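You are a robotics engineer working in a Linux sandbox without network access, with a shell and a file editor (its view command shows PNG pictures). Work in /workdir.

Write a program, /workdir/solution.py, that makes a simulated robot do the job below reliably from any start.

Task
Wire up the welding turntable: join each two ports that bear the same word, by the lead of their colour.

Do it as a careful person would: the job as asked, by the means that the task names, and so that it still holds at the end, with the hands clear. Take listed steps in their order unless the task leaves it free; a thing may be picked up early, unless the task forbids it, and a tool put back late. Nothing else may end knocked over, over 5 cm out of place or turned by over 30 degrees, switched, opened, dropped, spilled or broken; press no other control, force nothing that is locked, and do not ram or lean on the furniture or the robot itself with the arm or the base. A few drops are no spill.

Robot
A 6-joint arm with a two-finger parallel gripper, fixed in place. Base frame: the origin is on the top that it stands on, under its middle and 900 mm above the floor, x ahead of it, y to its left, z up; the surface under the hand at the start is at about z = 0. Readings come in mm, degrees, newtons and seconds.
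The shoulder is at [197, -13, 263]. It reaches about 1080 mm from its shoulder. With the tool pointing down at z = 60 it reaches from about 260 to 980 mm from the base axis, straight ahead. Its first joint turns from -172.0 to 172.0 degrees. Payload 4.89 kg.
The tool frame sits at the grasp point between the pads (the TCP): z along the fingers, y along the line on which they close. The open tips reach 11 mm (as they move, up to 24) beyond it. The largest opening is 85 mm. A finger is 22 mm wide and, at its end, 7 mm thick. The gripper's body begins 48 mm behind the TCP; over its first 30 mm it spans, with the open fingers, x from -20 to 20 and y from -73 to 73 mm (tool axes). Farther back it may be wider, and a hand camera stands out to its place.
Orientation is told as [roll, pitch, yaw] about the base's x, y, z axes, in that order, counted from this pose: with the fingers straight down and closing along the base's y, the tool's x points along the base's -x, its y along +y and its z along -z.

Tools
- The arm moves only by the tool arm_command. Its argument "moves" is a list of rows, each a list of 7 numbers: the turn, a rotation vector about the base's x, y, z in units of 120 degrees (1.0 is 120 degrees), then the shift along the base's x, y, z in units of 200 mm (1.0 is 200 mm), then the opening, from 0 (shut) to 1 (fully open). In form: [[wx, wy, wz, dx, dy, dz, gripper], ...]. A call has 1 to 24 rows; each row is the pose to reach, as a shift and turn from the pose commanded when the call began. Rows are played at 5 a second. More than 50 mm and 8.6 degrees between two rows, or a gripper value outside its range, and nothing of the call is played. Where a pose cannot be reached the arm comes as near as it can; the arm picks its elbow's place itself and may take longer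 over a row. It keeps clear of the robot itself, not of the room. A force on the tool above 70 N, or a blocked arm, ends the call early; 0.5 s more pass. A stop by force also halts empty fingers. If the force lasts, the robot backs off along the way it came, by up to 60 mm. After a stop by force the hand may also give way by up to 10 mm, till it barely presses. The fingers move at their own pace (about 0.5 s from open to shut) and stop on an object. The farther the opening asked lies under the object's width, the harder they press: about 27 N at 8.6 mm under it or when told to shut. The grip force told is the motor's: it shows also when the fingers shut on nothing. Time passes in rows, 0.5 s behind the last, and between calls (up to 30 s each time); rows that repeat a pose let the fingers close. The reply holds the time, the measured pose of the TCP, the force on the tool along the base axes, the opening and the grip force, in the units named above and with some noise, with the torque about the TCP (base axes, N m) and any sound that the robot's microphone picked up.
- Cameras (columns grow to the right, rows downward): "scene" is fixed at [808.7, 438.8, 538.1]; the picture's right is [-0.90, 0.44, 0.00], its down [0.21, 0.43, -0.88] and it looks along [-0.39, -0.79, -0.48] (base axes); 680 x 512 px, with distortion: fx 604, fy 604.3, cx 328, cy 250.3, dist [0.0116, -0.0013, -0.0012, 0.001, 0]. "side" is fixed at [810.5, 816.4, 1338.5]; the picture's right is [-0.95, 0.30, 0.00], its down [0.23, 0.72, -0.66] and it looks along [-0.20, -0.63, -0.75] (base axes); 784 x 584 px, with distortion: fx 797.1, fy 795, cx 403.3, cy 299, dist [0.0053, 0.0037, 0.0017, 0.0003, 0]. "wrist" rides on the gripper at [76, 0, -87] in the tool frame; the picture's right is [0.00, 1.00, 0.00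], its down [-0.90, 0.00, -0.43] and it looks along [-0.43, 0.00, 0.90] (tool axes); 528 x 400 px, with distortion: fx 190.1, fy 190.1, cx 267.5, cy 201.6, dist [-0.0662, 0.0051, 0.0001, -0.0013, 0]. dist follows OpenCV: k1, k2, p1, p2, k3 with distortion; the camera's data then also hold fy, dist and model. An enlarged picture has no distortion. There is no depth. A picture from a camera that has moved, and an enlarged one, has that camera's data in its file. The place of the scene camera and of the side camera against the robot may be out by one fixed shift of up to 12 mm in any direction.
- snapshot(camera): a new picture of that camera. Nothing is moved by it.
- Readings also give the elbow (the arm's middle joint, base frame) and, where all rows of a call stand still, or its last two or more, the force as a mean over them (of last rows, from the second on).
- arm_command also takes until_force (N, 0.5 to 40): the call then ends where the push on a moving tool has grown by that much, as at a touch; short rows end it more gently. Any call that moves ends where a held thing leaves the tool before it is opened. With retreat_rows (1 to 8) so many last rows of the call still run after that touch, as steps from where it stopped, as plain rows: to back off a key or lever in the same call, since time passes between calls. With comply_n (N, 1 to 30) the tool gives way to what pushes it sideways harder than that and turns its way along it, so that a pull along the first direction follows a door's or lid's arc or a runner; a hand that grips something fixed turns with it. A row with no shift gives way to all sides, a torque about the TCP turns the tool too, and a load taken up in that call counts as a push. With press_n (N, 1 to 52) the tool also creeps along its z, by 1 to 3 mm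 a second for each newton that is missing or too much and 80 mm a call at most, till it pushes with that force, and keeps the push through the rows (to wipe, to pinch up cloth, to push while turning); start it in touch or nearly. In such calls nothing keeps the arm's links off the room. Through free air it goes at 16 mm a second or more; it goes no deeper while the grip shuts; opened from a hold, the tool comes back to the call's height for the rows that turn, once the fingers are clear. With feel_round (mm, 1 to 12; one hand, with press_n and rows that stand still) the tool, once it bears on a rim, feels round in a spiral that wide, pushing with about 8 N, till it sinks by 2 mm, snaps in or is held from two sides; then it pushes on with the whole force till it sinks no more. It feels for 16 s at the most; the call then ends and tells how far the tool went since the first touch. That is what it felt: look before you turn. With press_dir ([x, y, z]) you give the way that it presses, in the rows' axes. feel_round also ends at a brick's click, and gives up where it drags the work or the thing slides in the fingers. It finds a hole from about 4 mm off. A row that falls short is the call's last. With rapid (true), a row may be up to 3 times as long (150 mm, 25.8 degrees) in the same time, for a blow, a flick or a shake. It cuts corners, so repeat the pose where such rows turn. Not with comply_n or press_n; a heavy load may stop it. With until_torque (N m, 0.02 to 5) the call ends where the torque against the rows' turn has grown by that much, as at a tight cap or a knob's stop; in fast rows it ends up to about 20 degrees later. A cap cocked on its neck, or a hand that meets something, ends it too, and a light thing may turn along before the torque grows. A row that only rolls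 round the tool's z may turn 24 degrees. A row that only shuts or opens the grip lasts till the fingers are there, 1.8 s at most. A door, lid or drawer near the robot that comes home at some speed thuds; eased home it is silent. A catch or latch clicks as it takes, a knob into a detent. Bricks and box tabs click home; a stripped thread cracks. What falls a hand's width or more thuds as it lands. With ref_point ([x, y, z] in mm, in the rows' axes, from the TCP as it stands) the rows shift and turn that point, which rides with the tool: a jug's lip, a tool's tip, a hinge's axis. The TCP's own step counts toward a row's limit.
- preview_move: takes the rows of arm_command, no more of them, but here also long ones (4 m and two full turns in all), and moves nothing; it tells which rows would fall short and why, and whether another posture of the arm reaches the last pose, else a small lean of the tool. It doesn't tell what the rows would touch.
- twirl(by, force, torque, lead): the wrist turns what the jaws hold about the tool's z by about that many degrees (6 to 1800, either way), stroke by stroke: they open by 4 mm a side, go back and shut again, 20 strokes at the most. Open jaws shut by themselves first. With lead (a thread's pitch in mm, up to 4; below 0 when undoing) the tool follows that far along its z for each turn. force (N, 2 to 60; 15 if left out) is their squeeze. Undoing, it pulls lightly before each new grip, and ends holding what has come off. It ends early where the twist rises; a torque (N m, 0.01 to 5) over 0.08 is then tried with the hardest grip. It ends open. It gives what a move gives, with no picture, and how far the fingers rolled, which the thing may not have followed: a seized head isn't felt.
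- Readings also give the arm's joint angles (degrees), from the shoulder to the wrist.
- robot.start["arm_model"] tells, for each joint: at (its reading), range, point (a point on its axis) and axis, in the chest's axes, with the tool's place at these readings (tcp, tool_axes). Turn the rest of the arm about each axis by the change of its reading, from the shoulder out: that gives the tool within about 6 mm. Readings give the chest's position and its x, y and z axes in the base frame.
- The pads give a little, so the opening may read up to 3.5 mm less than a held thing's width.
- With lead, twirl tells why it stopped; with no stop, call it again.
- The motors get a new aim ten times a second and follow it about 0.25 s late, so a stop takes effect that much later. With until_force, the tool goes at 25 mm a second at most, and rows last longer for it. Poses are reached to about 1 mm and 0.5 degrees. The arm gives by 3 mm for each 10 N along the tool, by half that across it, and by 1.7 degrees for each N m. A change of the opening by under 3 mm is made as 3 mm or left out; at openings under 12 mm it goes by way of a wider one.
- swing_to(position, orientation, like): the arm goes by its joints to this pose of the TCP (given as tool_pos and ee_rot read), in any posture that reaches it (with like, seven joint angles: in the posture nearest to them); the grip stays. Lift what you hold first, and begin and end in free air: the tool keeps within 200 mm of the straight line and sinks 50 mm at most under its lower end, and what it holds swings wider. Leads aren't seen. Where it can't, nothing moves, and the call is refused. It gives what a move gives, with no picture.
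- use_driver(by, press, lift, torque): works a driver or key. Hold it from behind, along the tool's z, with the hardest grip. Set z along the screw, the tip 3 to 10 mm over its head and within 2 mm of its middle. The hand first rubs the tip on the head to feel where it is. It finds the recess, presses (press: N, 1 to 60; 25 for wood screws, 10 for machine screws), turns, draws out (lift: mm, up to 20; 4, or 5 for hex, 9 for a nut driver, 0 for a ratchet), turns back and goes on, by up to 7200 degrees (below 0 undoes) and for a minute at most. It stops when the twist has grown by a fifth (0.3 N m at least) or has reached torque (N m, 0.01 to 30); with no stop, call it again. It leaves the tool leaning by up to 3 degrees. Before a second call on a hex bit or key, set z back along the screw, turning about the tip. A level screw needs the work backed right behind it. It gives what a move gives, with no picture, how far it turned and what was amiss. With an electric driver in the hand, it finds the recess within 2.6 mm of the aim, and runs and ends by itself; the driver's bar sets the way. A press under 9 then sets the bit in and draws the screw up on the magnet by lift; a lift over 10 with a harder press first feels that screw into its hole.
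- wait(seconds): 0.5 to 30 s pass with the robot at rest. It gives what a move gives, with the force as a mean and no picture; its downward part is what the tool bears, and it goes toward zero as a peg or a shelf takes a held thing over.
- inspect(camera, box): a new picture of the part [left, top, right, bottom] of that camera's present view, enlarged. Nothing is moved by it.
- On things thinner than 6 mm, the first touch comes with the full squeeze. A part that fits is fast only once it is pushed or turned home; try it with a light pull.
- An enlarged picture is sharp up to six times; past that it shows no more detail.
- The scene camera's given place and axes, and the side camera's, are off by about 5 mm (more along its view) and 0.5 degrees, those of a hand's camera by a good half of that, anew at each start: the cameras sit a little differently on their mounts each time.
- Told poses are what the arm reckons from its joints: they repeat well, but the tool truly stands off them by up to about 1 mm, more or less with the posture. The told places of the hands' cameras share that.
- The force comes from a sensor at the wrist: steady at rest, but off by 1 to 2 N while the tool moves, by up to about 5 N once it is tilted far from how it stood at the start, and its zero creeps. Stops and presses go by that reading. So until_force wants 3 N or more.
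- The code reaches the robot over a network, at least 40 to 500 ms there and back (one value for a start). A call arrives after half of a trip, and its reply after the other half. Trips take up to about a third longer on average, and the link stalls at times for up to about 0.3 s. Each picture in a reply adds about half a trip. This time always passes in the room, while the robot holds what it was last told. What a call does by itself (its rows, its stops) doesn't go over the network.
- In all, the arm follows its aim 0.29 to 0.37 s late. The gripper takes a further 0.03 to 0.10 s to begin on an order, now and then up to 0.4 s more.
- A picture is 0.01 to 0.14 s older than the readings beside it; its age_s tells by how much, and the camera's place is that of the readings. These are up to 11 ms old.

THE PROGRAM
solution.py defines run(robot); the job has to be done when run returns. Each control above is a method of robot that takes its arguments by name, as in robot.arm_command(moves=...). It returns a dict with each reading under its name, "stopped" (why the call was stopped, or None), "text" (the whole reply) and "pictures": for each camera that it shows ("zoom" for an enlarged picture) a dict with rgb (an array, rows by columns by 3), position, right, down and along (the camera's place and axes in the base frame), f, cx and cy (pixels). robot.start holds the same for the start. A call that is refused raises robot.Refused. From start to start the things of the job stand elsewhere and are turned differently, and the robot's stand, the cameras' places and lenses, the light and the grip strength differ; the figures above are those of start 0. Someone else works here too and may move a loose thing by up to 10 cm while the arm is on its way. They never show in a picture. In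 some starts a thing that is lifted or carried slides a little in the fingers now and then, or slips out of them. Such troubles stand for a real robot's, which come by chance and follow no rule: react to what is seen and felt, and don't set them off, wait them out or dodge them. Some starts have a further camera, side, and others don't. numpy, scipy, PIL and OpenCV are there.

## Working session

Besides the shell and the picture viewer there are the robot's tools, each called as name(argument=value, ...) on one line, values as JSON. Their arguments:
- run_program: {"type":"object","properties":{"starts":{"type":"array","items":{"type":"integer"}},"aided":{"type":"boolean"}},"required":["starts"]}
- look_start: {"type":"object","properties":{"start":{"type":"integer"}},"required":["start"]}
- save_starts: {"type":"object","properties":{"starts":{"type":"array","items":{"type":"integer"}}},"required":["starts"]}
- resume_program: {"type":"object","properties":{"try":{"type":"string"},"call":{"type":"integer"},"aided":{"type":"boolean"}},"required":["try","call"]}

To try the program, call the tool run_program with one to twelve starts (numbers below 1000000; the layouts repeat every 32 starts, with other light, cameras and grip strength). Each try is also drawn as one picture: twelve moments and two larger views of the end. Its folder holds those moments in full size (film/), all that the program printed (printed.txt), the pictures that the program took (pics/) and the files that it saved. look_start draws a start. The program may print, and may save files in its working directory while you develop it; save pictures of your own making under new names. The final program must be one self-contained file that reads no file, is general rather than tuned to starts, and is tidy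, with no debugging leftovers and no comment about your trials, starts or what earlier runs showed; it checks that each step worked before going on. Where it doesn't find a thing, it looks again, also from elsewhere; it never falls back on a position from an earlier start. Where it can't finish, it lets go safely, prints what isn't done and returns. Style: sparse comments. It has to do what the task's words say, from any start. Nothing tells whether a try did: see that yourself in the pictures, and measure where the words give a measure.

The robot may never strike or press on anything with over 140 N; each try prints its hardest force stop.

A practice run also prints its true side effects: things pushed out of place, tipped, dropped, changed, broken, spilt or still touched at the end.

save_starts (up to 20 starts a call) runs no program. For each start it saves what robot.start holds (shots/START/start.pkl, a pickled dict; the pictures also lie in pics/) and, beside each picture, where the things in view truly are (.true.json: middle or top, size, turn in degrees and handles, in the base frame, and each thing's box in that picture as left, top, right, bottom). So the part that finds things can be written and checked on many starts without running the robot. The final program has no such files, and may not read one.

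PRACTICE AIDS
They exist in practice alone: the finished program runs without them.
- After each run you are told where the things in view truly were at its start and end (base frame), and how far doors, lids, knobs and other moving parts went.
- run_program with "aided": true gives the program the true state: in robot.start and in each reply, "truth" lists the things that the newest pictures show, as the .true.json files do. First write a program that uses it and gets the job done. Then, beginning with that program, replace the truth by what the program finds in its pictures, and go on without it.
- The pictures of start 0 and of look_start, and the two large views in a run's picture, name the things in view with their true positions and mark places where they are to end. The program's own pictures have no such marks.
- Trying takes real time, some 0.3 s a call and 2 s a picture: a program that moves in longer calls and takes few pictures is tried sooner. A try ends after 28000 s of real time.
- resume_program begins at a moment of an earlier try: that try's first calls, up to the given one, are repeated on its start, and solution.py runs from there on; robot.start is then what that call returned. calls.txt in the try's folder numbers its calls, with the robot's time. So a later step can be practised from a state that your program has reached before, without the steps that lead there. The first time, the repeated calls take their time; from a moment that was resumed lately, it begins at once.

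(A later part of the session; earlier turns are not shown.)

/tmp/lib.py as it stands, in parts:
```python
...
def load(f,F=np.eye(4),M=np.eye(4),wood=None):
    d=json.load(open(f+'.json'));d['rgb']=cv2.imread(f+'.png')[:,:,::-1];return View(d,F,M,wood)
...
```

```bash
cd /workdir && cat src/f_job.py src/z_debug.py build.py tr.sh; cat /tmp/lib.py /tmp/truth.py /tmp/t3.py
```

```text
# The job

CARRY_HEIGHT = 78.0
SEATED = 2.5
SIDES = ("left", "right")


class Wiring(Bench):

    def __init__(self, robot):
        super().__init__(robot)
        self.survey = None
        self.setbacks = dict.fromkeys(product(COLOURS, (0, 1)), 0)

    def look_over_bench(self):
        views = []
        for y in sorted((-230, 0, 190), key=lambda y: y * -np.sign(self.arm.aim[1, 3])):
            self.arm.travel(self.viewpoint((100, y, 360), 180))
            views.append(self.zoom(lattice((-15, 320), (y - 230, y + 230), [0])))
        self.survey = Survey(views, self.ports)

    def open_ports(self):
        return [key for key, gap in self.survey.gaps.items() if gap is None or gap > SEATED]

    def options(self):
        """Each loose plug with its port and best grasp, and what it costs to take it next."""
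        survey = self.survey
        for colour, plugs in survey.loose.items():
            free = [end for end in (0, 1) if survey.gaps[colour, end] is None]
            ends = free if len(free) == len(plugs) else [int(heading(p) > 0) for p in plugs]
            for plug, end in zip(plugs, ends):
                ways = grasps(self.arm, survey, survey.heights(plug), colour, plug, end)
                if not ways:
                    continue
                cost = ways[0].cost + 2 * self.setbacks[colour, end]
                if len(free) == 2:
                    sense = -1 if end else 1
                    rest = self.ports[colour][end][1] + sense * 280
                    cost += 12 + np.mean([p[0, 3] for p in plugs]) / 12
                    cost += max(0, sense * (rest - plugs[-1 - end % len(plugs)][1, 3])) / 80
                    cost += max(0, abs(rest) - 220) / 25
                trace("   option", colour, end, round(cost, 1), round(ways[0].cost, 1), ways[0].inserts)  # DEBUG
                yield cost, colour, end, plug, ways[0]

    def measure_lying(self, colour, guess):
        around = apply(guess, lattice((-58, 18), (-32, 32), (0, 12)))
        view = self.zoom(around)
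        sight = self.survey.nearest_view(guess[:3, 3]).eye - guess[:3, 3]
        fits = []
        for rise in (0, 5, 11, 18, 26):
            lifted = shifted(guess, sight * rise / sight[2])
            fits.append(fit_plug([view], colour, lifted, (4, 4, 2, 12, 5, 8)))
            if fits[-1][1] > 0.7:
                break
        plug, share = max(fits, key=lambda fit: fit[1])
        trace("lying", show(plug), round(share, 2), "guess", show(guess), len(fits))  # DEBUG
        if share < 0.45:
            return None
        self.survey.views.append(view)
        return shifted(plug, Z * max(0, FLAT - middle_of(plug)[2]))

    def measure_held(self, colour, held):
        """The plug's pose in the tool frame, or None where it is not held."""
        tool = self.arm.tool
        if not 10 < self.arm.width < 18:
            return None
        view = self.zoom(apply(tool @ held, lattice((-44, 8), (-14, 14), (-9, 11))))
        fits = []
        for slide, pitch in ((0, 0), (5, 0), (-5, 0), (0, 15), (0, -15), (10, 0), (-10, 0)):
            guess = tool @ held @ nudge([slide, 0, 0, 0, pitch, 0])
            fits.append(fit_plug([view], colour, guess, (4, 1, 2, 3, 6, 1.5), tool))
            if fits[-1][1] > 0.75:
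                break
        plug, share = max(fits, key=lambda fit: fit[1])
        trace("held", show(inv(tool @ held) @ plug), round(share, 2), len(fits))  # DEBUG
        if share < 0.45:
            return None
        plug = inv(tool) @ plug
        across = unit(np.cross(held[:3, 2], plug[:3, 0]))
        return pose(plug[:3, 3], np.array([plug[:3, 0], across, np.cross(plug[:3, 0], across)]).T)

    def pick(self, colour, end, seen, grasp):
        """Returns the grasp with the plug lifted, or None."""
        arm = self.arm
        arm.opening = grasp.opening
        if not arm.travel(shifted(grasp.tool, 75 * Z)):
            return None
        plug = self.measure_lying(colour, seen)
        if plug is None:
            return None
        ways = grasps(arm, self.survey, self.survey.heights(seen), colour, plug, end)
        if not ways:
            return None
        hover, grasp = grasp, ways[min(len(ways) - 1, 2 * self.setbacks[colour, end])]
        trace("grasp", show(inv(plug) @ grasp.tool), grasp.opening, grasp.inserts, round(grasp.cost, 1))  # DEBUG
        arm.opening = grasp.opening
        if abs(arm.swing(hover.tool, grasp.tool)) > 30:
            arrived = arm.travel(shifted(grasp.tool, 75 * Z))
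        else:
            arrived = arm.move(shifted(grasp.tool, 75 * Z), until_force=10)
        if not arrived:
            return None
        arm.move(grasp.tool, rest=1, until_force=6)
        short = arm.tool[2, 3] - grasp.tool[2, 3]
        if short > 3:
            return None
        arm.grip(0)
        if not 12 < arm.width < 16.8:
            self.let_go()
            return None
        arm.move(shifted(arm.aim, Z * (CARRY_HEIGHT - plug[2, 3])), until_force=12)
        return grasp

    def let_go(self):
        self.arm.grip(26)
        self.arm.move(shifted(self.arm.aim, 40 * Z), pace=15)

    def put_down(self, colour, end, held):
        """Lays the plug on a free spot from where it can be taken better."""
        arm, survey = self.arm, self.survey
        now = arm.aim @ held
        other = survey.gaps[colour, 1 - end]
        sense = 1 if end else -1
        room = lattice(range(-50, 35, 6), range(-30, 31, 6), [-5])
        spots = []
        for x, dy, more in product(range(90, int(survey.edge) - 50, 15), range(-120, 121, 15),
                                   (0, 15, 30)):
            spot = pose((x, now[1, 3] + dy, FLAT), turn("z", sense * (90 + more)))
            tail = apply(spot, -TAIL * X)
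            if other is not None:
                if norm(tail - self.ports[colour][1 - end] - TAIL * X) > CORD - 50:
                    continue
            if survey.fixed[cells(apply(spot, room * 1.6))].any():
                continue
            if arm.reaches(spot @ inv(held)) and abs(arm.swing(arm.aim, spot @ inv(held))) < 150:
                crowded = survey.crowding(apply(spot, room)[None], colour).mean()
                spots.append((40 * crowded + norm(spot[:2, 3] - now[:2, 3]) / 60, spot))
        spot = min(spots, key=lambda s: s[0], default=(0, levelled(now)))[1]
        spot[2, 3] = now[2, 3]
        trace("put down", show(spot))  # DEBUG
        self.carry(spot, held)
        lowest = apply(arm.aim, hand_hull(2 * FLAT))[:, 2].min()
        drop = min(lowest - 0.8, middle_of(arm.aim @ held)[2] - FLAT - 0.3)
        arm.move(shifted(arm.aim, -drop * Z), until_force=6)
        self.let_go()

    def carry(self, plug, held):
        """Away from the panel first, and only then round."""
        arm = self.arm
        away = shifted(arm.aim, X * max(0, 85 - middle_of(arm.aim @ held)[0]))
        return arm.move(away, plug @ inv(held), until_force=12)

    def push_home(self, colour, port, held):
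        """Pushes in short steps, giving way sideways. Returns the gap that is left."""
        arm = self.arm
        home = at_port(port) @ inv(held)
        slip = max(0, room_at_panel(held) - 1.5)
        arm.move(shifted(home, (PIN[colour] + 3) * X), rest=2, until_force=8)
        zero, gap, stalls = arm.force, PIN[colour] + 3, 0
        while stalls < 3 and gap > -slip:
            arm.move(shifted(home, (gap - 6.5 - stalls / 2) * X), pace=3, rest=1)
            push = arm.force - zero
            last, gap = gap, (arm.tool - home)[0, 3]
            if "snap" in arm.reply["text"] or "click" in arm.reply["text"]:
                return 0.0
            stalls = stalls + 1 if last - gap < 0.7 else 0
            if gap < PIN[colour] - 2:
                home = shifted(home, 0.12 * push * (0, 1, 1))
        return max(gap, 1.0)

    def insert(self, colour, end, held):
        arm, port = self.arm, self.ports[colour][end]
        before = port + (PIN[colour] + 18) * X
        if not self.carry(at_port(before + (CARRY_HEIGHT - port[2]) * Z, 20), held):
            return self.put_down(colour, end, held)
        arm.move(at_port(before, 8) @ inv(held), rest=1, until_force=10)
        for offset in ((0, 0), (0, 1.5), (0, -1.5), (1.5, 0), (-1.5, 0)):
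            found = self.measure_held(colour, held)
            if found is None:
                break
            held = found
            arm.move(at_port(before, -8) @ inv(held), until_force=10)
            gap = self.push_home(colour, port + (0, *offset), held)
            trace("pushed", colour, end, round(gap, 1))  # DEBUG
            if gap < PIN[colour] - 4:
                arm.move(shifted(arm.aim, X * (arm.tool - arm.aim)[0, 3]), pace=3)
                return self.let_go()
            arm.move(at_port(before, 8) @ inv(held), pace=10, rest=1)
        arm.move(shifted(arm.aim, (CARRY_HEIGHT - port[2]) * Z), until_force=12)
        self.put_down(colour, end, held)

    def step(self):
        choice = min(self.options(), key=lambda option: option[0], default=None)
        if choice is None:
            raise Unfinished("no plug can be taken")
        _, colour, end, plug, grasp = choice
        trace("== take", colour, end)  # DEBUG
        grasp = self.pick(colour, end, plug, grasp)
        if grasp is None:
            self.setbacks[colour, end] += 1
            return
        held = self.measure_held(colour, grasp.held)
        if held is None:
            self.setbacks[colour, end] += 1
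            self.put_down(colour, end, grasp.held)
        elif grasp.inserts and can_insert(self.arm, self.arm.aim, held, self.ports[colour][end], end):
            self.insert(colour, end, held)
        else:
            self.put_down(colour, end, held)

    def wire_up(self):
        self.find_ports()
        self.look_over_bench()
        for _ in range(14):
            if not self.open_ports():
                return
            self.step()
            self.look_over_bench()
            self.look("scene")  # DEBUG


def run(robot):
    job = Wiring(robot)
    try:
        job.wire_up()
    except Unfinished as trouble:
        print("Stopped:", trouble)
    print("open:", job.open_ports())
import pickle as _pickle, time as _time
_T0 = _time.time()
_STD = ('time_s','tool_pos','ee_rot','ft_force','torque','gripper_width','gripper_force','joint angles','elbow','chest position','chest axes',"joints allow a turn about the tool's z of", "mean force")
_LOG = []
def trace(*a):
    _LOG.append(" ".join(str(x) for x in a))
    open("trace.txt", "a").write(_LOG[-1] + "\n")
def trace_move(arm, options):
    r = arm.reply
    extra = [x[:110] for x in r['text'].split('\n') if x.split(':')[0] not in _STD]
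    az, tilt = azimuth_and_tilt(arm.aim)
    trace("   t%.0f" % r['time_s'], arm.aim[:3, 3].round(1), "az%.0f" % wrap(az), tilt[:2].round(), "err", (arm.tool - arm.aim)[:3, 3].round(1), "F", arm.force.round(1), "w", arm.width, "j7 %.0f" % r['joint angles'][-1], options or "", extra or "")
def dump(name, thing):
    _pickle.dump(thing, open(name + ".pkl", "wb"))
def show(T):
    return "%s %s" % (T[:3, 3].round(1), Rotation.from_matrix(T[:3, :3]).as_euler('xyz', degrees=True).round(1))
np.set_printoptions(suppress=True, linewidth=200)
import sys,glob,re
final='final' in sys.argv
extra=[a for a in sys.argv[1:] if a.endswith('.py')]
parts=[f for f in sorted(glob.glob('src/*.py')) if not (final and 'debug' in f)]+extra
text='\n\n\n'.join(open(f).read().strip('\n') for f in parts)+'\n'
if final: text=''.join(l for l in text.splitlines(True) if not l.rstrip().endswith('# DEBUG'))
open('solution.py','w').write(text)
compile(text,'solution.py','exec');print(len(text.splitlines()),'lines')
#!/bin/bash
# tr.sh run start [pattern]
f=$(ls -d /workdir/runs/$1_start$2)/trace.txt
if [ -z "$3" ]; then grep -vE "^   (t[0-9]|gap|loose|option)" $f | cut -c1-170; else grep -E "$3" $f | cut -c1-200; fi
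import sys,types,os,json,pickle,glob,time,re
os.chdir('/workdir');sys.path.insert(0,'/workdir')
m=types.ModuleType('m');sys.modules['m']=m
exec('\n'.join(open(f).read() for f in sorted(glob.glob('src/*.py'))),m.__dict__)
m.trace=print
globals().update({k:v for k,v in m.__dict__.items() if not k.startswith('__')})
from mont import mont
def load(f,F=np.eye(4),M=np.eye(4),wood=None):
    d=json.load(open(f+'.json'));d['rgb']=cv2.imread(f+'.png')[:,:,::-1];return View(d,F,M,wood)
def overlay(v,col,plug,tool=None,k=2):
    im=v.rgb[:,:,::-1].astype(np.uint8).copy();im=cv2.resize(im,None,fx=k,fy=k,interpolation=cv2.INTER_CUBIC)
    p,n,t,w,o=m.edge_matches(v,col,plug,.5,tool)[:5]
    for q,ww,oo in zip(v.project(apply(plug,p)),w,o): cv2.circle(im,tuple(((q*k+(k-1)/2)*8).round().astype(int).tolist()),12,(255,255,255) if ww>.2 else (255,0,255),-1,cv2.LINE_AA,3)
    return im
def crop(im,v,plug,w=440,h=640,k=2):
    c=(v.project(apply(plug,-15*X))*k).astype(int);c=np.clip(c,[w//2,h//2],[im.shape[1]-w//2,im.shape[0]-h//2]);return im[c[1]-h//2:c[1]+h//2,c[0]-w//2:c[0]+w//2]
def calib(run):
    fs=sorted(glob.glob(run+'/pics/*_wrist.png'))
    F=panel_frame(load(run+'/pics/000_scene'));F=F@panel_frame(load(fs[1][:-4],F))
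    F,M,P=fit_ports([load(f[:-4]) for f in fs[2:8]],F)
    v=load(fs[7][:-4],F,M);top=lattice(range(40,200,4),range(-200,200,4),[0])
    st=load(run+'/pics/000_wrist');s=int(run.split('start')[-1])
    return F,M,P,np.median(v.sample(v.project(top)[None])[0],0)
NOM=pose([76,0,-86.6],np.array([[0,1,0],[-.9033,0,-.429],[-.429,0,.9033]]).T)
import json,pickle,numpy as np
exec(open('/workdir/src/a_vision.py').read())
Fs=pickle.load(open('/tmp/Fs.pkl','rb'))
def frame_of(s):
    return pose((463.6,128.2,0),turn('z',90)) if heading(Fs[s%32])>70 else pose((453.8,-273.9,0),turn('z',45))
def plugs_of(s):
    F=frame_of(s);out={}
    T=[t for c in ('side','scene','wrist') for t in json.load(open(f'/workdir/shots/{s%32}/pics/000_{c}.true.json'))['things']]
    for c in COLOURS:
        P=[]
        for t in T:
            if t['name']==c+' plug' and all(norm(np.subtract(t['centre'],q['centre']))>5 for q in P): P.append(t)
        P.sort(key=lambda t:apply(inv(F),t['centre'])[1]);res=[]
        for k,t in enumerate(P):
            p=apply(inv(F),t['centre']);az=wrap(t['yaw']+90-heading(F))
            if (az>0)!=(k==1 if len(P)==2 else p[1]>0): az=wrap(az+180)
            res.append(pose(p+turn('z',az)@X*(16.5 if c=='red' else 6.5),turn('z',az)))
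        out[c]=res
    return out
if __name__=='__main__':
    for s in range(32):
        P=plugs_of(s)
        print(s,int(round(heading(frame_of(s)))),' '.join(c[0]+':'+'/'.join('%d,%d,%d'%(*apply(p,-15*X)[:2],heading(p)) for p in P[c]) for c in ('yellow','green','red') if min(apply(p,-15*X)[0] for p in P[c])<70))
exec(open('/tmp/lib.py').read())
rng=np.random.default_rng(0)
for run in ('runs/009_start17','runs/009_start5'):
    F,M,P,wood=calib(run)
    fs=[f[:-4] for f in sorted(glob.glob(run+'/pics/*.png'))]
    zs=[f for f in fs if 'zoom' in f][3:]
    T=[l for l in open(run+'/trace.txt').read().split('\n') if l.split(' ')[0] in ('==','lying','grasp','held')]
    k=0;first=True;cnt={}
    for l in T:
        if l.startswith('=='):
            c=l.split()[2];cnt[l]=cnt.get(l,0)+1;key=l
            if not first:k+=3
            first=False
        elif l.startswith('lying'): k+=1
        elif l.startswith('grasp'):
            n=[float(x) for x in re.findall(r'-?\d+\.?\d*',l)];G=pose(n[:3],turn('xyz',n[3:6]))
            ro=wrap(n[3]-180)*(1 if abs(n[5])<90 else -1);G=inv(pose(axes=turn('x',ro)))@G
        else:
            f=zs[k];k+=1
            if cnt[key]>2: continue
            v=load(f,F,M,wood);tool=inv(F)@v.told@inv(NOM);g=tool@inv(G)
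            t=time.time();A,q=fit_plug(v,c,g,(4,1,2,3,6,1.5),1.5,tool)
            alts=[fit_plug(v,c,g@nudge([sl,0,0,0,p,0]),(4,1,2,3,6,1.5),4,tool) for sl,p in ((0,0),(5,0),(-5,0),(0,12),(0,-12))]
            print(f[-8:-5],c[0],'pin' if abs(n[5])<90 else 'cab',abs(round(n[4])),show(inv(g)@A),round(q,2),'|',' '.join('%.1f,%.0f:%.2f'%((inv(g)@B)[0,3],Rotation.from_matrix((inv(g)@B)[:3,:3]).as_euler('xyz',degrees=True)[1],qq) for B,qq in alts))
```

View /workdir/start0/pics/000_scene.png

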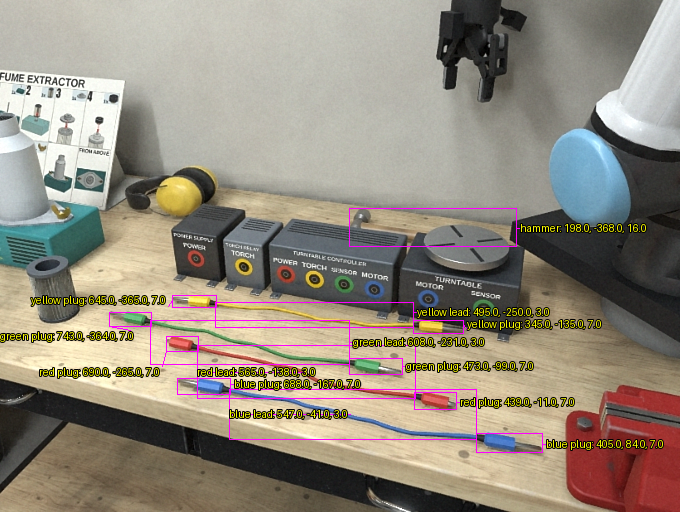

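```bash
cd /workdir && ls runs runs/009_start17 | head -50; nproc; ./tr.sh 009 17 | head -80; python3 /tmp/truth.py
```

```text
runs:
003_start0
004_start0
005_start0
006_start0
007_start15
007_start30
007_start5
008_start37
009_start17
009_start5

runs/009_start17:
calls.txt
film
film.png
pics
printed.txt
solution.py
trace.txt
2
centre (array([13.5, -8.4]), np.float64(-0.8))
== take yellow 0
lying [ 98.1 -87.4   8.2] [  0.   -0.2 -85.8] 0.91 guess [ 97.6 -87.9   7.4] [  0.   0. -84.] 1
grasp [-21.3   0.   17.8] [-180.    8. -180.] 23 True 0.4
held [0.  0.2 0.7] [ 0.9 -0.4 -0.5] 0.89 1
held [-0.1  0.6 -0.2] [0.7 0.4 0.5] 1.0 1
pushed yellow 0 0.0
== take yellow 1
lying [ 77.9 152.1   7.8] [ -0.1   3.3 111. ] 1.0 guess [ 77.4 149.9   7.4] [  0.   0. 112.] 1
grasp [-23.1  -0.   17.9] [-179.9  -21.    -0. ] 29 True 0.2
held [-0.6 -0.2  0.2] [-0.  -3.   0.3] 0.83 1
held [ 0.3 -0.2 -0.4] [ 0.3  1.2 -0.3] 1.0 1
pushed yellow 1 11.5
== take green 1
lying [118.  113.4   8.3] [ 0.  -1.5 91.3] 1.0 guess [118.5 113.    7.4] [ 0.  0. 88.] 1
grasp [-23.1   0.   19.5] [180. -21.   0.] 29 True 0.3
held [ 0.1 -0.2  0.4] [-0.4 -2.3 -0.1] 0.8 1
held [ 1.1 -0.5 -0. ] [-0.2 -0.5 -0.3] 0.94 1
pushed green 1 29.3
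held [-0.3  0.2  0.2] [-0.2  0.2  0.2] 0.97 1
pushed green 1 19.2
== take green 0
lying [166.6 -58.7   7. ] [  -4.    -0.5 -101. ] 0.87 guess [168.4 -56.9   7.4] [  0.   0. -96.] 1
grasp [-21.3  -1.3  18.5] [176.    8.  179.4] 23 True 3.0
== take green 0
lying [176.2 -57.1   8. ] [ -0.6  -0.1 -89.8] 0.79 guess [175.5 -57.    7.4] [  0.   0. -88.] 1
grasp [-21.3  -2.7  20.5] [172.3   7.9 178.9] 29 True 1.7
held [-0.6  0.5 -1.5] [-7.   0.7 -0.2] 0.71 7
held [ 1.2  0.3 -1.3] [-7.5 -0.4  0.2] 0.8 2
pushed green 0 0.0
== take red 0
lying [ 184.2 -170.4    8. ] [  0.2   1.3 -95.3] 1.0 guess [ 184.5 -169.     7.4] [  0.   0. -92.] 1
grasp [-21.3   0.1  17.8] [-179.8    8.  -180. ] 29 True 0.0
held [0.7 0.6 0.5] [ 2.5 -1.9  0.1] 0.77 2
held [-0.5  0.2  0.3] [2.6 0.6 0.2] 0.83 1
pushed red 0 0.0
== take red 1
lying [211.2  44.1   7.9] [ 0.1 -0.2 77.2] 1.0 guess [210.6  45.6   7.4] [ 0.  0. 76.] 1
grasp [-21.3   0.   18.3] [179.9  -8.    0. ] 29 True 0.0
held [ 0.5 -0.3  0.6] [-0.3 -0.3 -0. ] 1.0 1
held [ 0.5 -0.4  0.1] [-0.1  0.  -0.3] 1.0 1
pushed red 1 0.0
== take blue 1
lying [233.8 219.3   8.3] [ 0.  -1.3 90.2] 0.79 guess [233.5 220.    7.4] [ 0.  0. 88.] 1
grasp [-21.3   0.   18.4] [180.  -8.   0.] 29 True 0.0
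held [-2.9 -0.4  1.5] [  0.3 -10.   -0.1] 0.86 5
put down [210.  216.4  79.4] [ 0.  0. 90.]
== take blue 1
lying [209.5 220.    8.3] [-0.1 -1.3 90. ] 0.77 guess [209.5 221.    7.4] [ 0.  0. 88.] 1
grasp [-21.3  -0.   18.4] [-179.9   -8.    -0. ] 29 True 0.0
held [-2.9 -0.3  1.4] [ -1.  -10.5   0. ] 0.89 5
put down [210.  217.1  79.4] [ 0.  0. 90.]
== take blue 1
lying [210.9 220.8   8.4] [-0.1 -1.2 90.1] 0.79 guess [210.5 222.    7.4] [ 0.  0. 88.] 1
grasp [-21.3  -0.   18.3] [-179.9   -8.    -0. ] 29 True 0.0
held [-2.8 -0.2  0.9] [  0.  -10.8  -0.1] 0.89 5
put down [210.  218.1  78.8] [ 0.  0. 90.]
== take blue 1
lying [209.9 221.6   8.4] [-0.  -1.2 89.8] 0.81 guess [209.5 222.    7.4] [ 0.  0. 88.] 1
grasp [-21.3  -0.   18.4] [-179.9   -8.    -0. ] 29 True 0.0
held [-3.3 -0.2  0.9] [  0.3 -10.6   0. ] 0.89 5
put down [210.  218.3  78.8] [ 0.  0. 90.]
== take blue 1
lying [210.1 221.8   8.4] [-0.1 -1.2 89.8] 0.79 guess [209.5 223.    7.4] [ 0.  0. 88.] 1
grasp [-21.3  -0.   18.4] [-179.9   -8.    -0. ] 29 True 0.0
held [-3.4 -0.2  0.9] [ -0.  -10.7  -0. ] 0.89 5
put down [210.  218.4  78.8] [ 0.  0. 90.]
== take blue 1
lying [209.9 222.2   8.3] [-0.1 -1.2 90.5] 0.79 guess [209.5 223.    7.4] [ 0.  0. 88.] 1
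grasp [-21.3  -0.   18.4] [-179.9   -8.    -0. ] 29 True 0.0
held [-3.1 -0.3  1.1] [  0.1 -10.4  -0. ] 0.86 5
put down [210. 219.  79.] [ 0.  0. 90.]
== take blue 1
lying [209.6 222.5   8.4] [-0.1 -1.3 89.9] 0.79 guess [208.5 223.    7.4] [ 0.  0. 88.] 1
grasp [-21.3  -0.   18.3] [-179.9   -8.    -0. ] 29 True 0.0
held [-3.6 -0.4  1.2] [ -1.  -10.8  -0. ] 0.89 5
put down [210.  218.8  79.2] [ 0.  0. 90.]
0 45 y:69,-191,-82/22,166,98
1 45 y:68,-158,-86/42,201,94
2 45 y:25,-153,-96/60,205,84
3 45 y:23,-77,-91/63,277,91 g:80,-203,-81/16,151,98
4 45 y:29,-175,-98/78,182,82
5 90 y:79,-153,-83/41,204,96
6 45 y:62,-155,-86/39,205,94
7 45 y:38,-73,-104/127,276,76
8 90 y:58,-73,-83/103,279,81 g:95,-166,-100/37,179,112
9 45 y:50,-138,-94/78,221,86 g:47,-232,-87/30,127,92
10 45 y:91,-77,-91/47,280,97 g:33,-204,-104/119,145,76
11 90 g:140,-76,-75/51,274,104
12 90 y:48,-195,-92/68,165,87
13 45 y:46,-262,-96/87,96,84 g:17,-57,-98/84,296,79
14 90 y:35,-160,-94/69,198,85
15 45 y:59,-108,-74/10,244,96 g:50,-266,-79/18,91,97
16 90 
17 45 
18 90 y:66,-169,-88/59,191,91 g:17,-64,-94/46,295,85
19 90 y:50,-261,-88/32,99,92 r:129,-360,-80/39,-12,118
20 45 y:59,-256,-86/34,103,94
21 90 y:67,-215,-92/83,144,87
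22 45 g:49,-181,-87/27,179,92
23 90 y:59,-230,-89/62,130,89
24 45 y:66,-173,-87/47,186,92 g:25,-271,-92/44,89,87
25 90 y:50,-324,-94/46,35,96 g:104,-174,-90/62,182,100
26 45 y:47,-171,-87/27,189,92
27 45 y:26,-188,-95/61,170,88 r:95,-277,-83/13,70,111
28 45 y:36,-259,-95/33,101,85 g:23,-146,-94/63,211,86
29 90 y:39,-105,-90/44,255,89
30 90 y:46,-75,-87/31,285,92
31 45 y:54,-210,-91/63,151,89
```

```bash
cd /workdir && awk '/== take yellow 1/{f=1} /== take green 1/{f=0} f' runs/009_start17/trace.txt | cut -c1-190 | head -45; sed -n 30,36p runs/009_start17/calls.txt | cut -c1-300; ls runs/009_start17/film | head -3
```

```text
== take yellow 1
   t146 [126.2 155.9 218.8] az42 [-0. 12.] err [ 0.6 -0.3  0.1] F [-0.1  0.4  0.6] w 28.4 j7 68  
   t150 [ 86.  128.5 175. ] az-68 [-0. 21.] err [ 0.4 -0.6  0.3] F [ 1.3 -0.   0.1] w 28.4 j7 168  
   t154 [ 86.  128.5 102.1] az-68 [-0. 21.] err [0.5 0.  0.1] F [ 0.8 -0.8  0.8] w 28.4 j7 168 {'until_force': 10} 
lying [ 77.9 152.1   7.8] [ -0.1   3.3 111. ] 1.0 guess [ 77.4 149.9   7.4] [  0.   0. 112.] 1
grasp [-23.1  -0.   17.9] [-179.9  -21.    -0. ] 29 True 0.2
   t156 [ 86.  128.5 175. ] az-68 [-0. 21.] err [0.4 0.  0.1] F [ 0.5 -0.4 -0.4] w 28.4 j7 168  
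   t161 [ 85.9 130.4 175. ] az48 [-0. -4.] err [ 0.  -0.4 -0.1] F [ 0.6 -0.9  0.3] w 28.4 j7 46  
   t165 [ 85.8 131.5 175. ] az111 [  0. -18.] err [-0.3 -0.4 -0.2] F [ 0.8 -0.8  0.1] w 28.4 j7 -12  
   t169 [ 85.8 131.5 102. ] az111 [  0. -18.] err [ 0.3 -0.4 -0.1] F [ 1.  -0.1  1.3] w 28.4 j7 -12 {'until_force': 10} 
   t173 [ 85.8 131.5  27. ] az111 [  0. -18.] err [0.1 0.  0.3] F [ 0.4 -0.8  0.9] w 28.4 j7 -12 {'until_force': 6} 
   t175 [ 85.8 131.5  27. ] az111 [  0. -18.] err [0.1 0.  0.4] F [ 0.8 -0.6  0.8] w 14.9 j7 -12  
   t178 [ 85.8 131.5  97.2] az111 [  0. -18.] err [-0.1 -0.   0.1] F [ 0.6 -0.6 -0.8] w 14.9 j7 -12 {'until_force': 12} 
held [-0.6 -0.2  0.2] [-0.  -3.   0.3] 0.83 1
   t186 [ 89.  -24.2  96.9] az180 [ -0. -18.] err [ 0.6 -0.2 -0.2] F [-0.1  0.1  0.5] w 14.9 j7 -76 {'until_force': 12} 
   t189 [ 77.  -24.2  59.2] az180 [ -0. -18.] err [ 0.1 -0.3  0.1] F [-0.  -0.1  0.8] w 14.9 j7 -78 {'until_force': 10} 
held [ 0.3 -0.2 -0.4] [ 0.3  1.2 -0.3] 1.0 1
   t191 [ 61.7 -24.3  59.1] az180 [ -0. -19.] err [-0.1 -0.3 -0.3] F [ 0.3 -0.7  0.4] w 14.9 j7 -79 {'until_force': 10} 
   t192 [ 54.7 -24.3  59.1] az180 [ -0. -19.] err [ 0.7 -0.5 -0. ] F [ 0.3 -0.3  0.2] w 14.9 j7 -80 {'until_force': 8} 
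   t194 [ 48.2 -24.3  59.1] az180 [ -0. -19.] err [0.7 0.4 0.5] F [3.  2.8 2.9] w 14.9 j7 -80  
   t196 [ 42.4 -23.9  59.5] az180 [ -0. -19.] err [0.7 0.  0.5] F [2.4 1.1 0.8] w 14.9 j7 -81  
   t197 [ 36.6 -23.8  59.5] az180 [ -0. -19.] err [0.9 0.2 0.3] F [3.9 0.3 0.7] w 14.9 j7 -82  
   t199 [ 31.  -23.7  59.6] az180 [ -0. -19.] err [4.2 0.2 0.5] F [11.9 -0.2  0.2] w 14.9 j7 -82  
   t200 [ 28.7 -23.7  59.6] az180 [ -0. -19.] err [ 5.5 -0.2  0.6] F [16.5  2.  -0.2] w 14.9 j7 -82  
   t202 [ 27.7 -23.4  59.5] az180 [ -0. -19.] err [ 6.2 -0.3  0.7] F [18.9  0.5  2. ] w 14.9 j7 -83  
   t203 [ 26.9 -23.3  59.8] az180 [ -0. -19.] err [ 6.8 -0.4  0.5] F [22.1 -0.2 -0.8] w 14.9 j7 -83  
   t204 [ 26.2 -23.3  59.6] az180 [ -0. -19.] err [ 7.5 -0.4  0.7] F [22.1  0.  -1. ] w 14.9 j7 -83  
pushed yellow 1 11.5
   t206 [ 33.7 -23.3  59.6] az180 [ -0. -19.] err [ 0.2 -0.4  0.2] F [ 1.1 -0.5 -0.1] w 14.9 j7 -82  
   t207 [ 33.7 -23.3  59.6] az180 [ -0. -19.] err [ 0.2 -0.4  0.2] F [ 0.4 -0.3  0.6] w 25.7 j7 -82  
   t209 [ 33.7 -23.3  99.6] az180 [ -0. -19.] err [ 0.3 -0.2  0.2] F [ 0.4 -0.1  0.1] w 25.7 j7 -82  
   t211 [ 33.7 -23.3 175. ] az180 [ -0. -19.] err [ 0.4 -0.2  0.2] F [-0.  -0.6 -0.7] w 25.7 j7 -82  
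   t213 [ 176.5 -229.8  273.6] az-180 [0. 0.] err [ 0.4 -0.7  0.1] F [-0.3  0.1  0.2] w 25.7 j7 -80  
   t216 [176.5   0.2 273.6] az-180 [0. 0.] err [ 0.  -0.3 -0.2] F [-0.2 -0.5  0.1] w 25.7 j7 -75  
   t218 [176.5 190.2 273.6] az-180 [0. 0.] err [-0.4 -0.4 -0.2] F [-0.3 -0.3  0.1] w 25.7 j7 -68  
   gap yellow -145.0 1.13 -1.0
   gap yellow -24.0 1.1 13.0
   loose red 1.47 [ 184. -154.] -88
   loose red 1.46 [187. 206.] 88
   loose green 1.47 [ 124. -263.] -88
   loose green 1.46 [118.  98.] 88
   loose blue 1.49 [233. 205.] 88
   loose blue 1.48 [ 233. -156.] -88
   option red 0 27.5 0.0 True
   option red 1 35.1 0.0 True
30 63.1 s inspect
31 65.6 s arm_command
32 65.8 s inspect
33 68.1 s arm_command
34 68.4 s inspect
35 77.3 s arm_command
36 81.3 s arm_command
00_0s.png
01_38s.png
02_77s.png
```

```bash
cd /workdir && awk '/== take red 0/{f=1} /== take red 1/{f=0} f' runs/009_start17/trace.txt | cut -c1-170 | sed -n 9,20p; awk '/== take yellow 0/{f=1} /== take yellow 1/{f=0} f' runs/009_start17/trace.txt | cut -c1-170 | sed -n 10,24p; python3 - <<'E'
import pickle
s=pickle.load(open('/workdir/shots/0/start.pkl','rb'))
print(s.keys()); print(s['text'][:900])
E
```

```text
   t413 [ 186.2 -149.6   96.3] az85 [-0.  7.] err [-0.   0.3 -0.5] F [-0.5  0.5 -0.2] w 14.9 j7 18 {'until_force': 12} 
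held [0.7 0.6 0.5] [ 2.5 -1.9  0.1] 0.77 2
   t420 [  69. -231.   96.] az-0 [0. 6.] err [-0.2  0.2 -0.6] F [0.6 0.4 0.4] w 15.2 j7 94 {'until_force': 12} 
   t423 [  57.  -231.    58.3] az-0 [0. 6.] err [ 0.4 -0.2 -1. ] F [0.2 0.2 0.7] w 15.2 j7 93 {'until_force': 10} 
held [-0.5  0.2  0.3] [2.6 0.6 0.2] 0.83 1
   t425 [  40.7 -230.9   57.8] az-0 [0. 7.] err [ 0.2  0.3 -1.2] F [ 0.8 -0.1  0.3] w 15.2 j7 92 {'until_force': 10} 
   t426 [  33.7 -230.9   57.8] az-0 [0. 7.] err [-0.   0.2 -0.6] F [ 0.6 -0.2 -0.1] w 15.2 j7 91 {'until_force': 8} 
   t428 [  27.2 -230.9   57.8] az-0 [0. 7.] err [ 0.7 -0.4 -0.1] F [ 3.5 -0.7 -0.2] w 14.9 j7 91  
   t430 [  21.4 -231.    57.8] az-0 [0. 7.] err [ 3.6 -0.4  0.2] F [10.4 -1.1  2. ] w 14.9 j7 91  
   t431 [  18.5 -231.1   58.1] az-0 [0. 7.] err [ 5.3 -0.4 -0.4] F [13.7 -1.1 -0.2] w 14.9 j7 90  
   t432 [  17.3 -231.2   58.1] az-0 [0. 7.] err [ 3.1 -0.2 -0.2] F [ 9.3 -1.4 -1. ] w 14.9 j7 90  ['heard: snap']
pushed red 0 0.0
held [0.  0.2 0.7] [ 0.9 -0.4 -0.5] 0.89 1
   t98 [  88.7 -144.5   95.2] az0 [-0.  8.] err [ 0.2 -0.8 -0.5] F [-0.4  0.2  0.1] w 14.9 j7 96 {'until_force': 12} 
   t100 [  76.7 -144.5   57.6] az0 [-0.  8.] err [-0.2 -0.2 -0.1] F [ 0.6 -0.2  0.1] w 14.9 j7 95 {'until_force': 10} 
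held [-0.1  0.6 -0.2] [0.7 0.4 0.5] 1.0 1
   t102 [  60.8 -144.1   57.7] az-0 [-0.  8.] err [ 0.   0.1 -0.1] F [ 0.4 -0.4  0.1] w 14.9 j7 94 {'until_force': 10} 
   t104 [  53.8 -144.1   57.7] az-0 [-0.  8.] err [0.3 0.2 0.4] F [ 0.8 -0.2  0.6] w 14.9 j7 93 {'until_force': 8} 
   t106 [  47.3 -144.1   57.7] az-0 [-0.  8.] err [ 0.1 -0.7 -0.1] F [1.2 0.1 0.3] w 14.9 j7 93  
   t108 [  40.9 -144.    57.7] az-0 [-0.  8.] err [-0.1 -0.6  0. ] F [ 1.3 -0.4 -0.3] w 14.9 j7 92  
   t109 [  34.2 -144.1   57.6] az-0 [-0.  8.] err [ 0.8 -0.5  0. ] F [ 3.  -1.  -0.4] w 14.9 j7 92  
   t111 [  28.6 -144.1   57.5] az-0 [-0.  8.] err [ 3.3 -0.2  0.6] F [ 9.6 -0.3 -0.2] w 14.9 j7 92  
   t112 [  25.4 -144.2   57.4] az-0 [-0.  8.] err [ 4.8 -0.2  0.7] F [15.1  0.4 -0.1] w 14.9 j7 91  
   t114 [  23.7 -144.1   57.3] az-0 [-0.  8.] err [ 3.2 -0.4  0.5] F [9.4 0.9 1.3] w 14.9 j7 91  
   t115 [  20.5 -144.    57.4] az-0 [-0.  8.] err [ 3.3 -0.3  0.5] F [10.   0.8  0.3] w 14.9 j7 91  
   t117 [  17.3 -143.8   57.3] az-0 [-0.  8.] err [ 3.5 -0.5  0.6] F [9.5 0.5 0.2] w 14.9 j7 90  ['heard: snap']
pushed yellow 0 0.0
dict_keys(['stopped', 'text', 'time_s', 'tool_pos', 'ee_rot', 'ft_force', 'torque', 'gripper_width', 'gripper_force', 'joint angles', 'elbow', 'chest position', 'chest axes', 'pictures', 'arm_model'])
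time_s: 0.0
tool_pos: [161.2, -353.0, 287.3]
ee_rot: [0.0, 0.0, 0.0]
ft_force: [0.0, 0.0, 0.0]
torque: [0.0, 0.0, 0.0]
gripper_width: 85.2
gripper_force: 0.0
joint angles: [-95.4, -17.0, 0.0, 128.0, 111.0, 90.0, -95.4]
elbow: [79.0, 123.0, 668.7]
chest position: [0.1, 0.0, 262.9]
chest axes: [[1.0, 0.0002, 0.0], [-0.0002, 1.0, 0.0], [0.0, 0.0, 1.0]]
```

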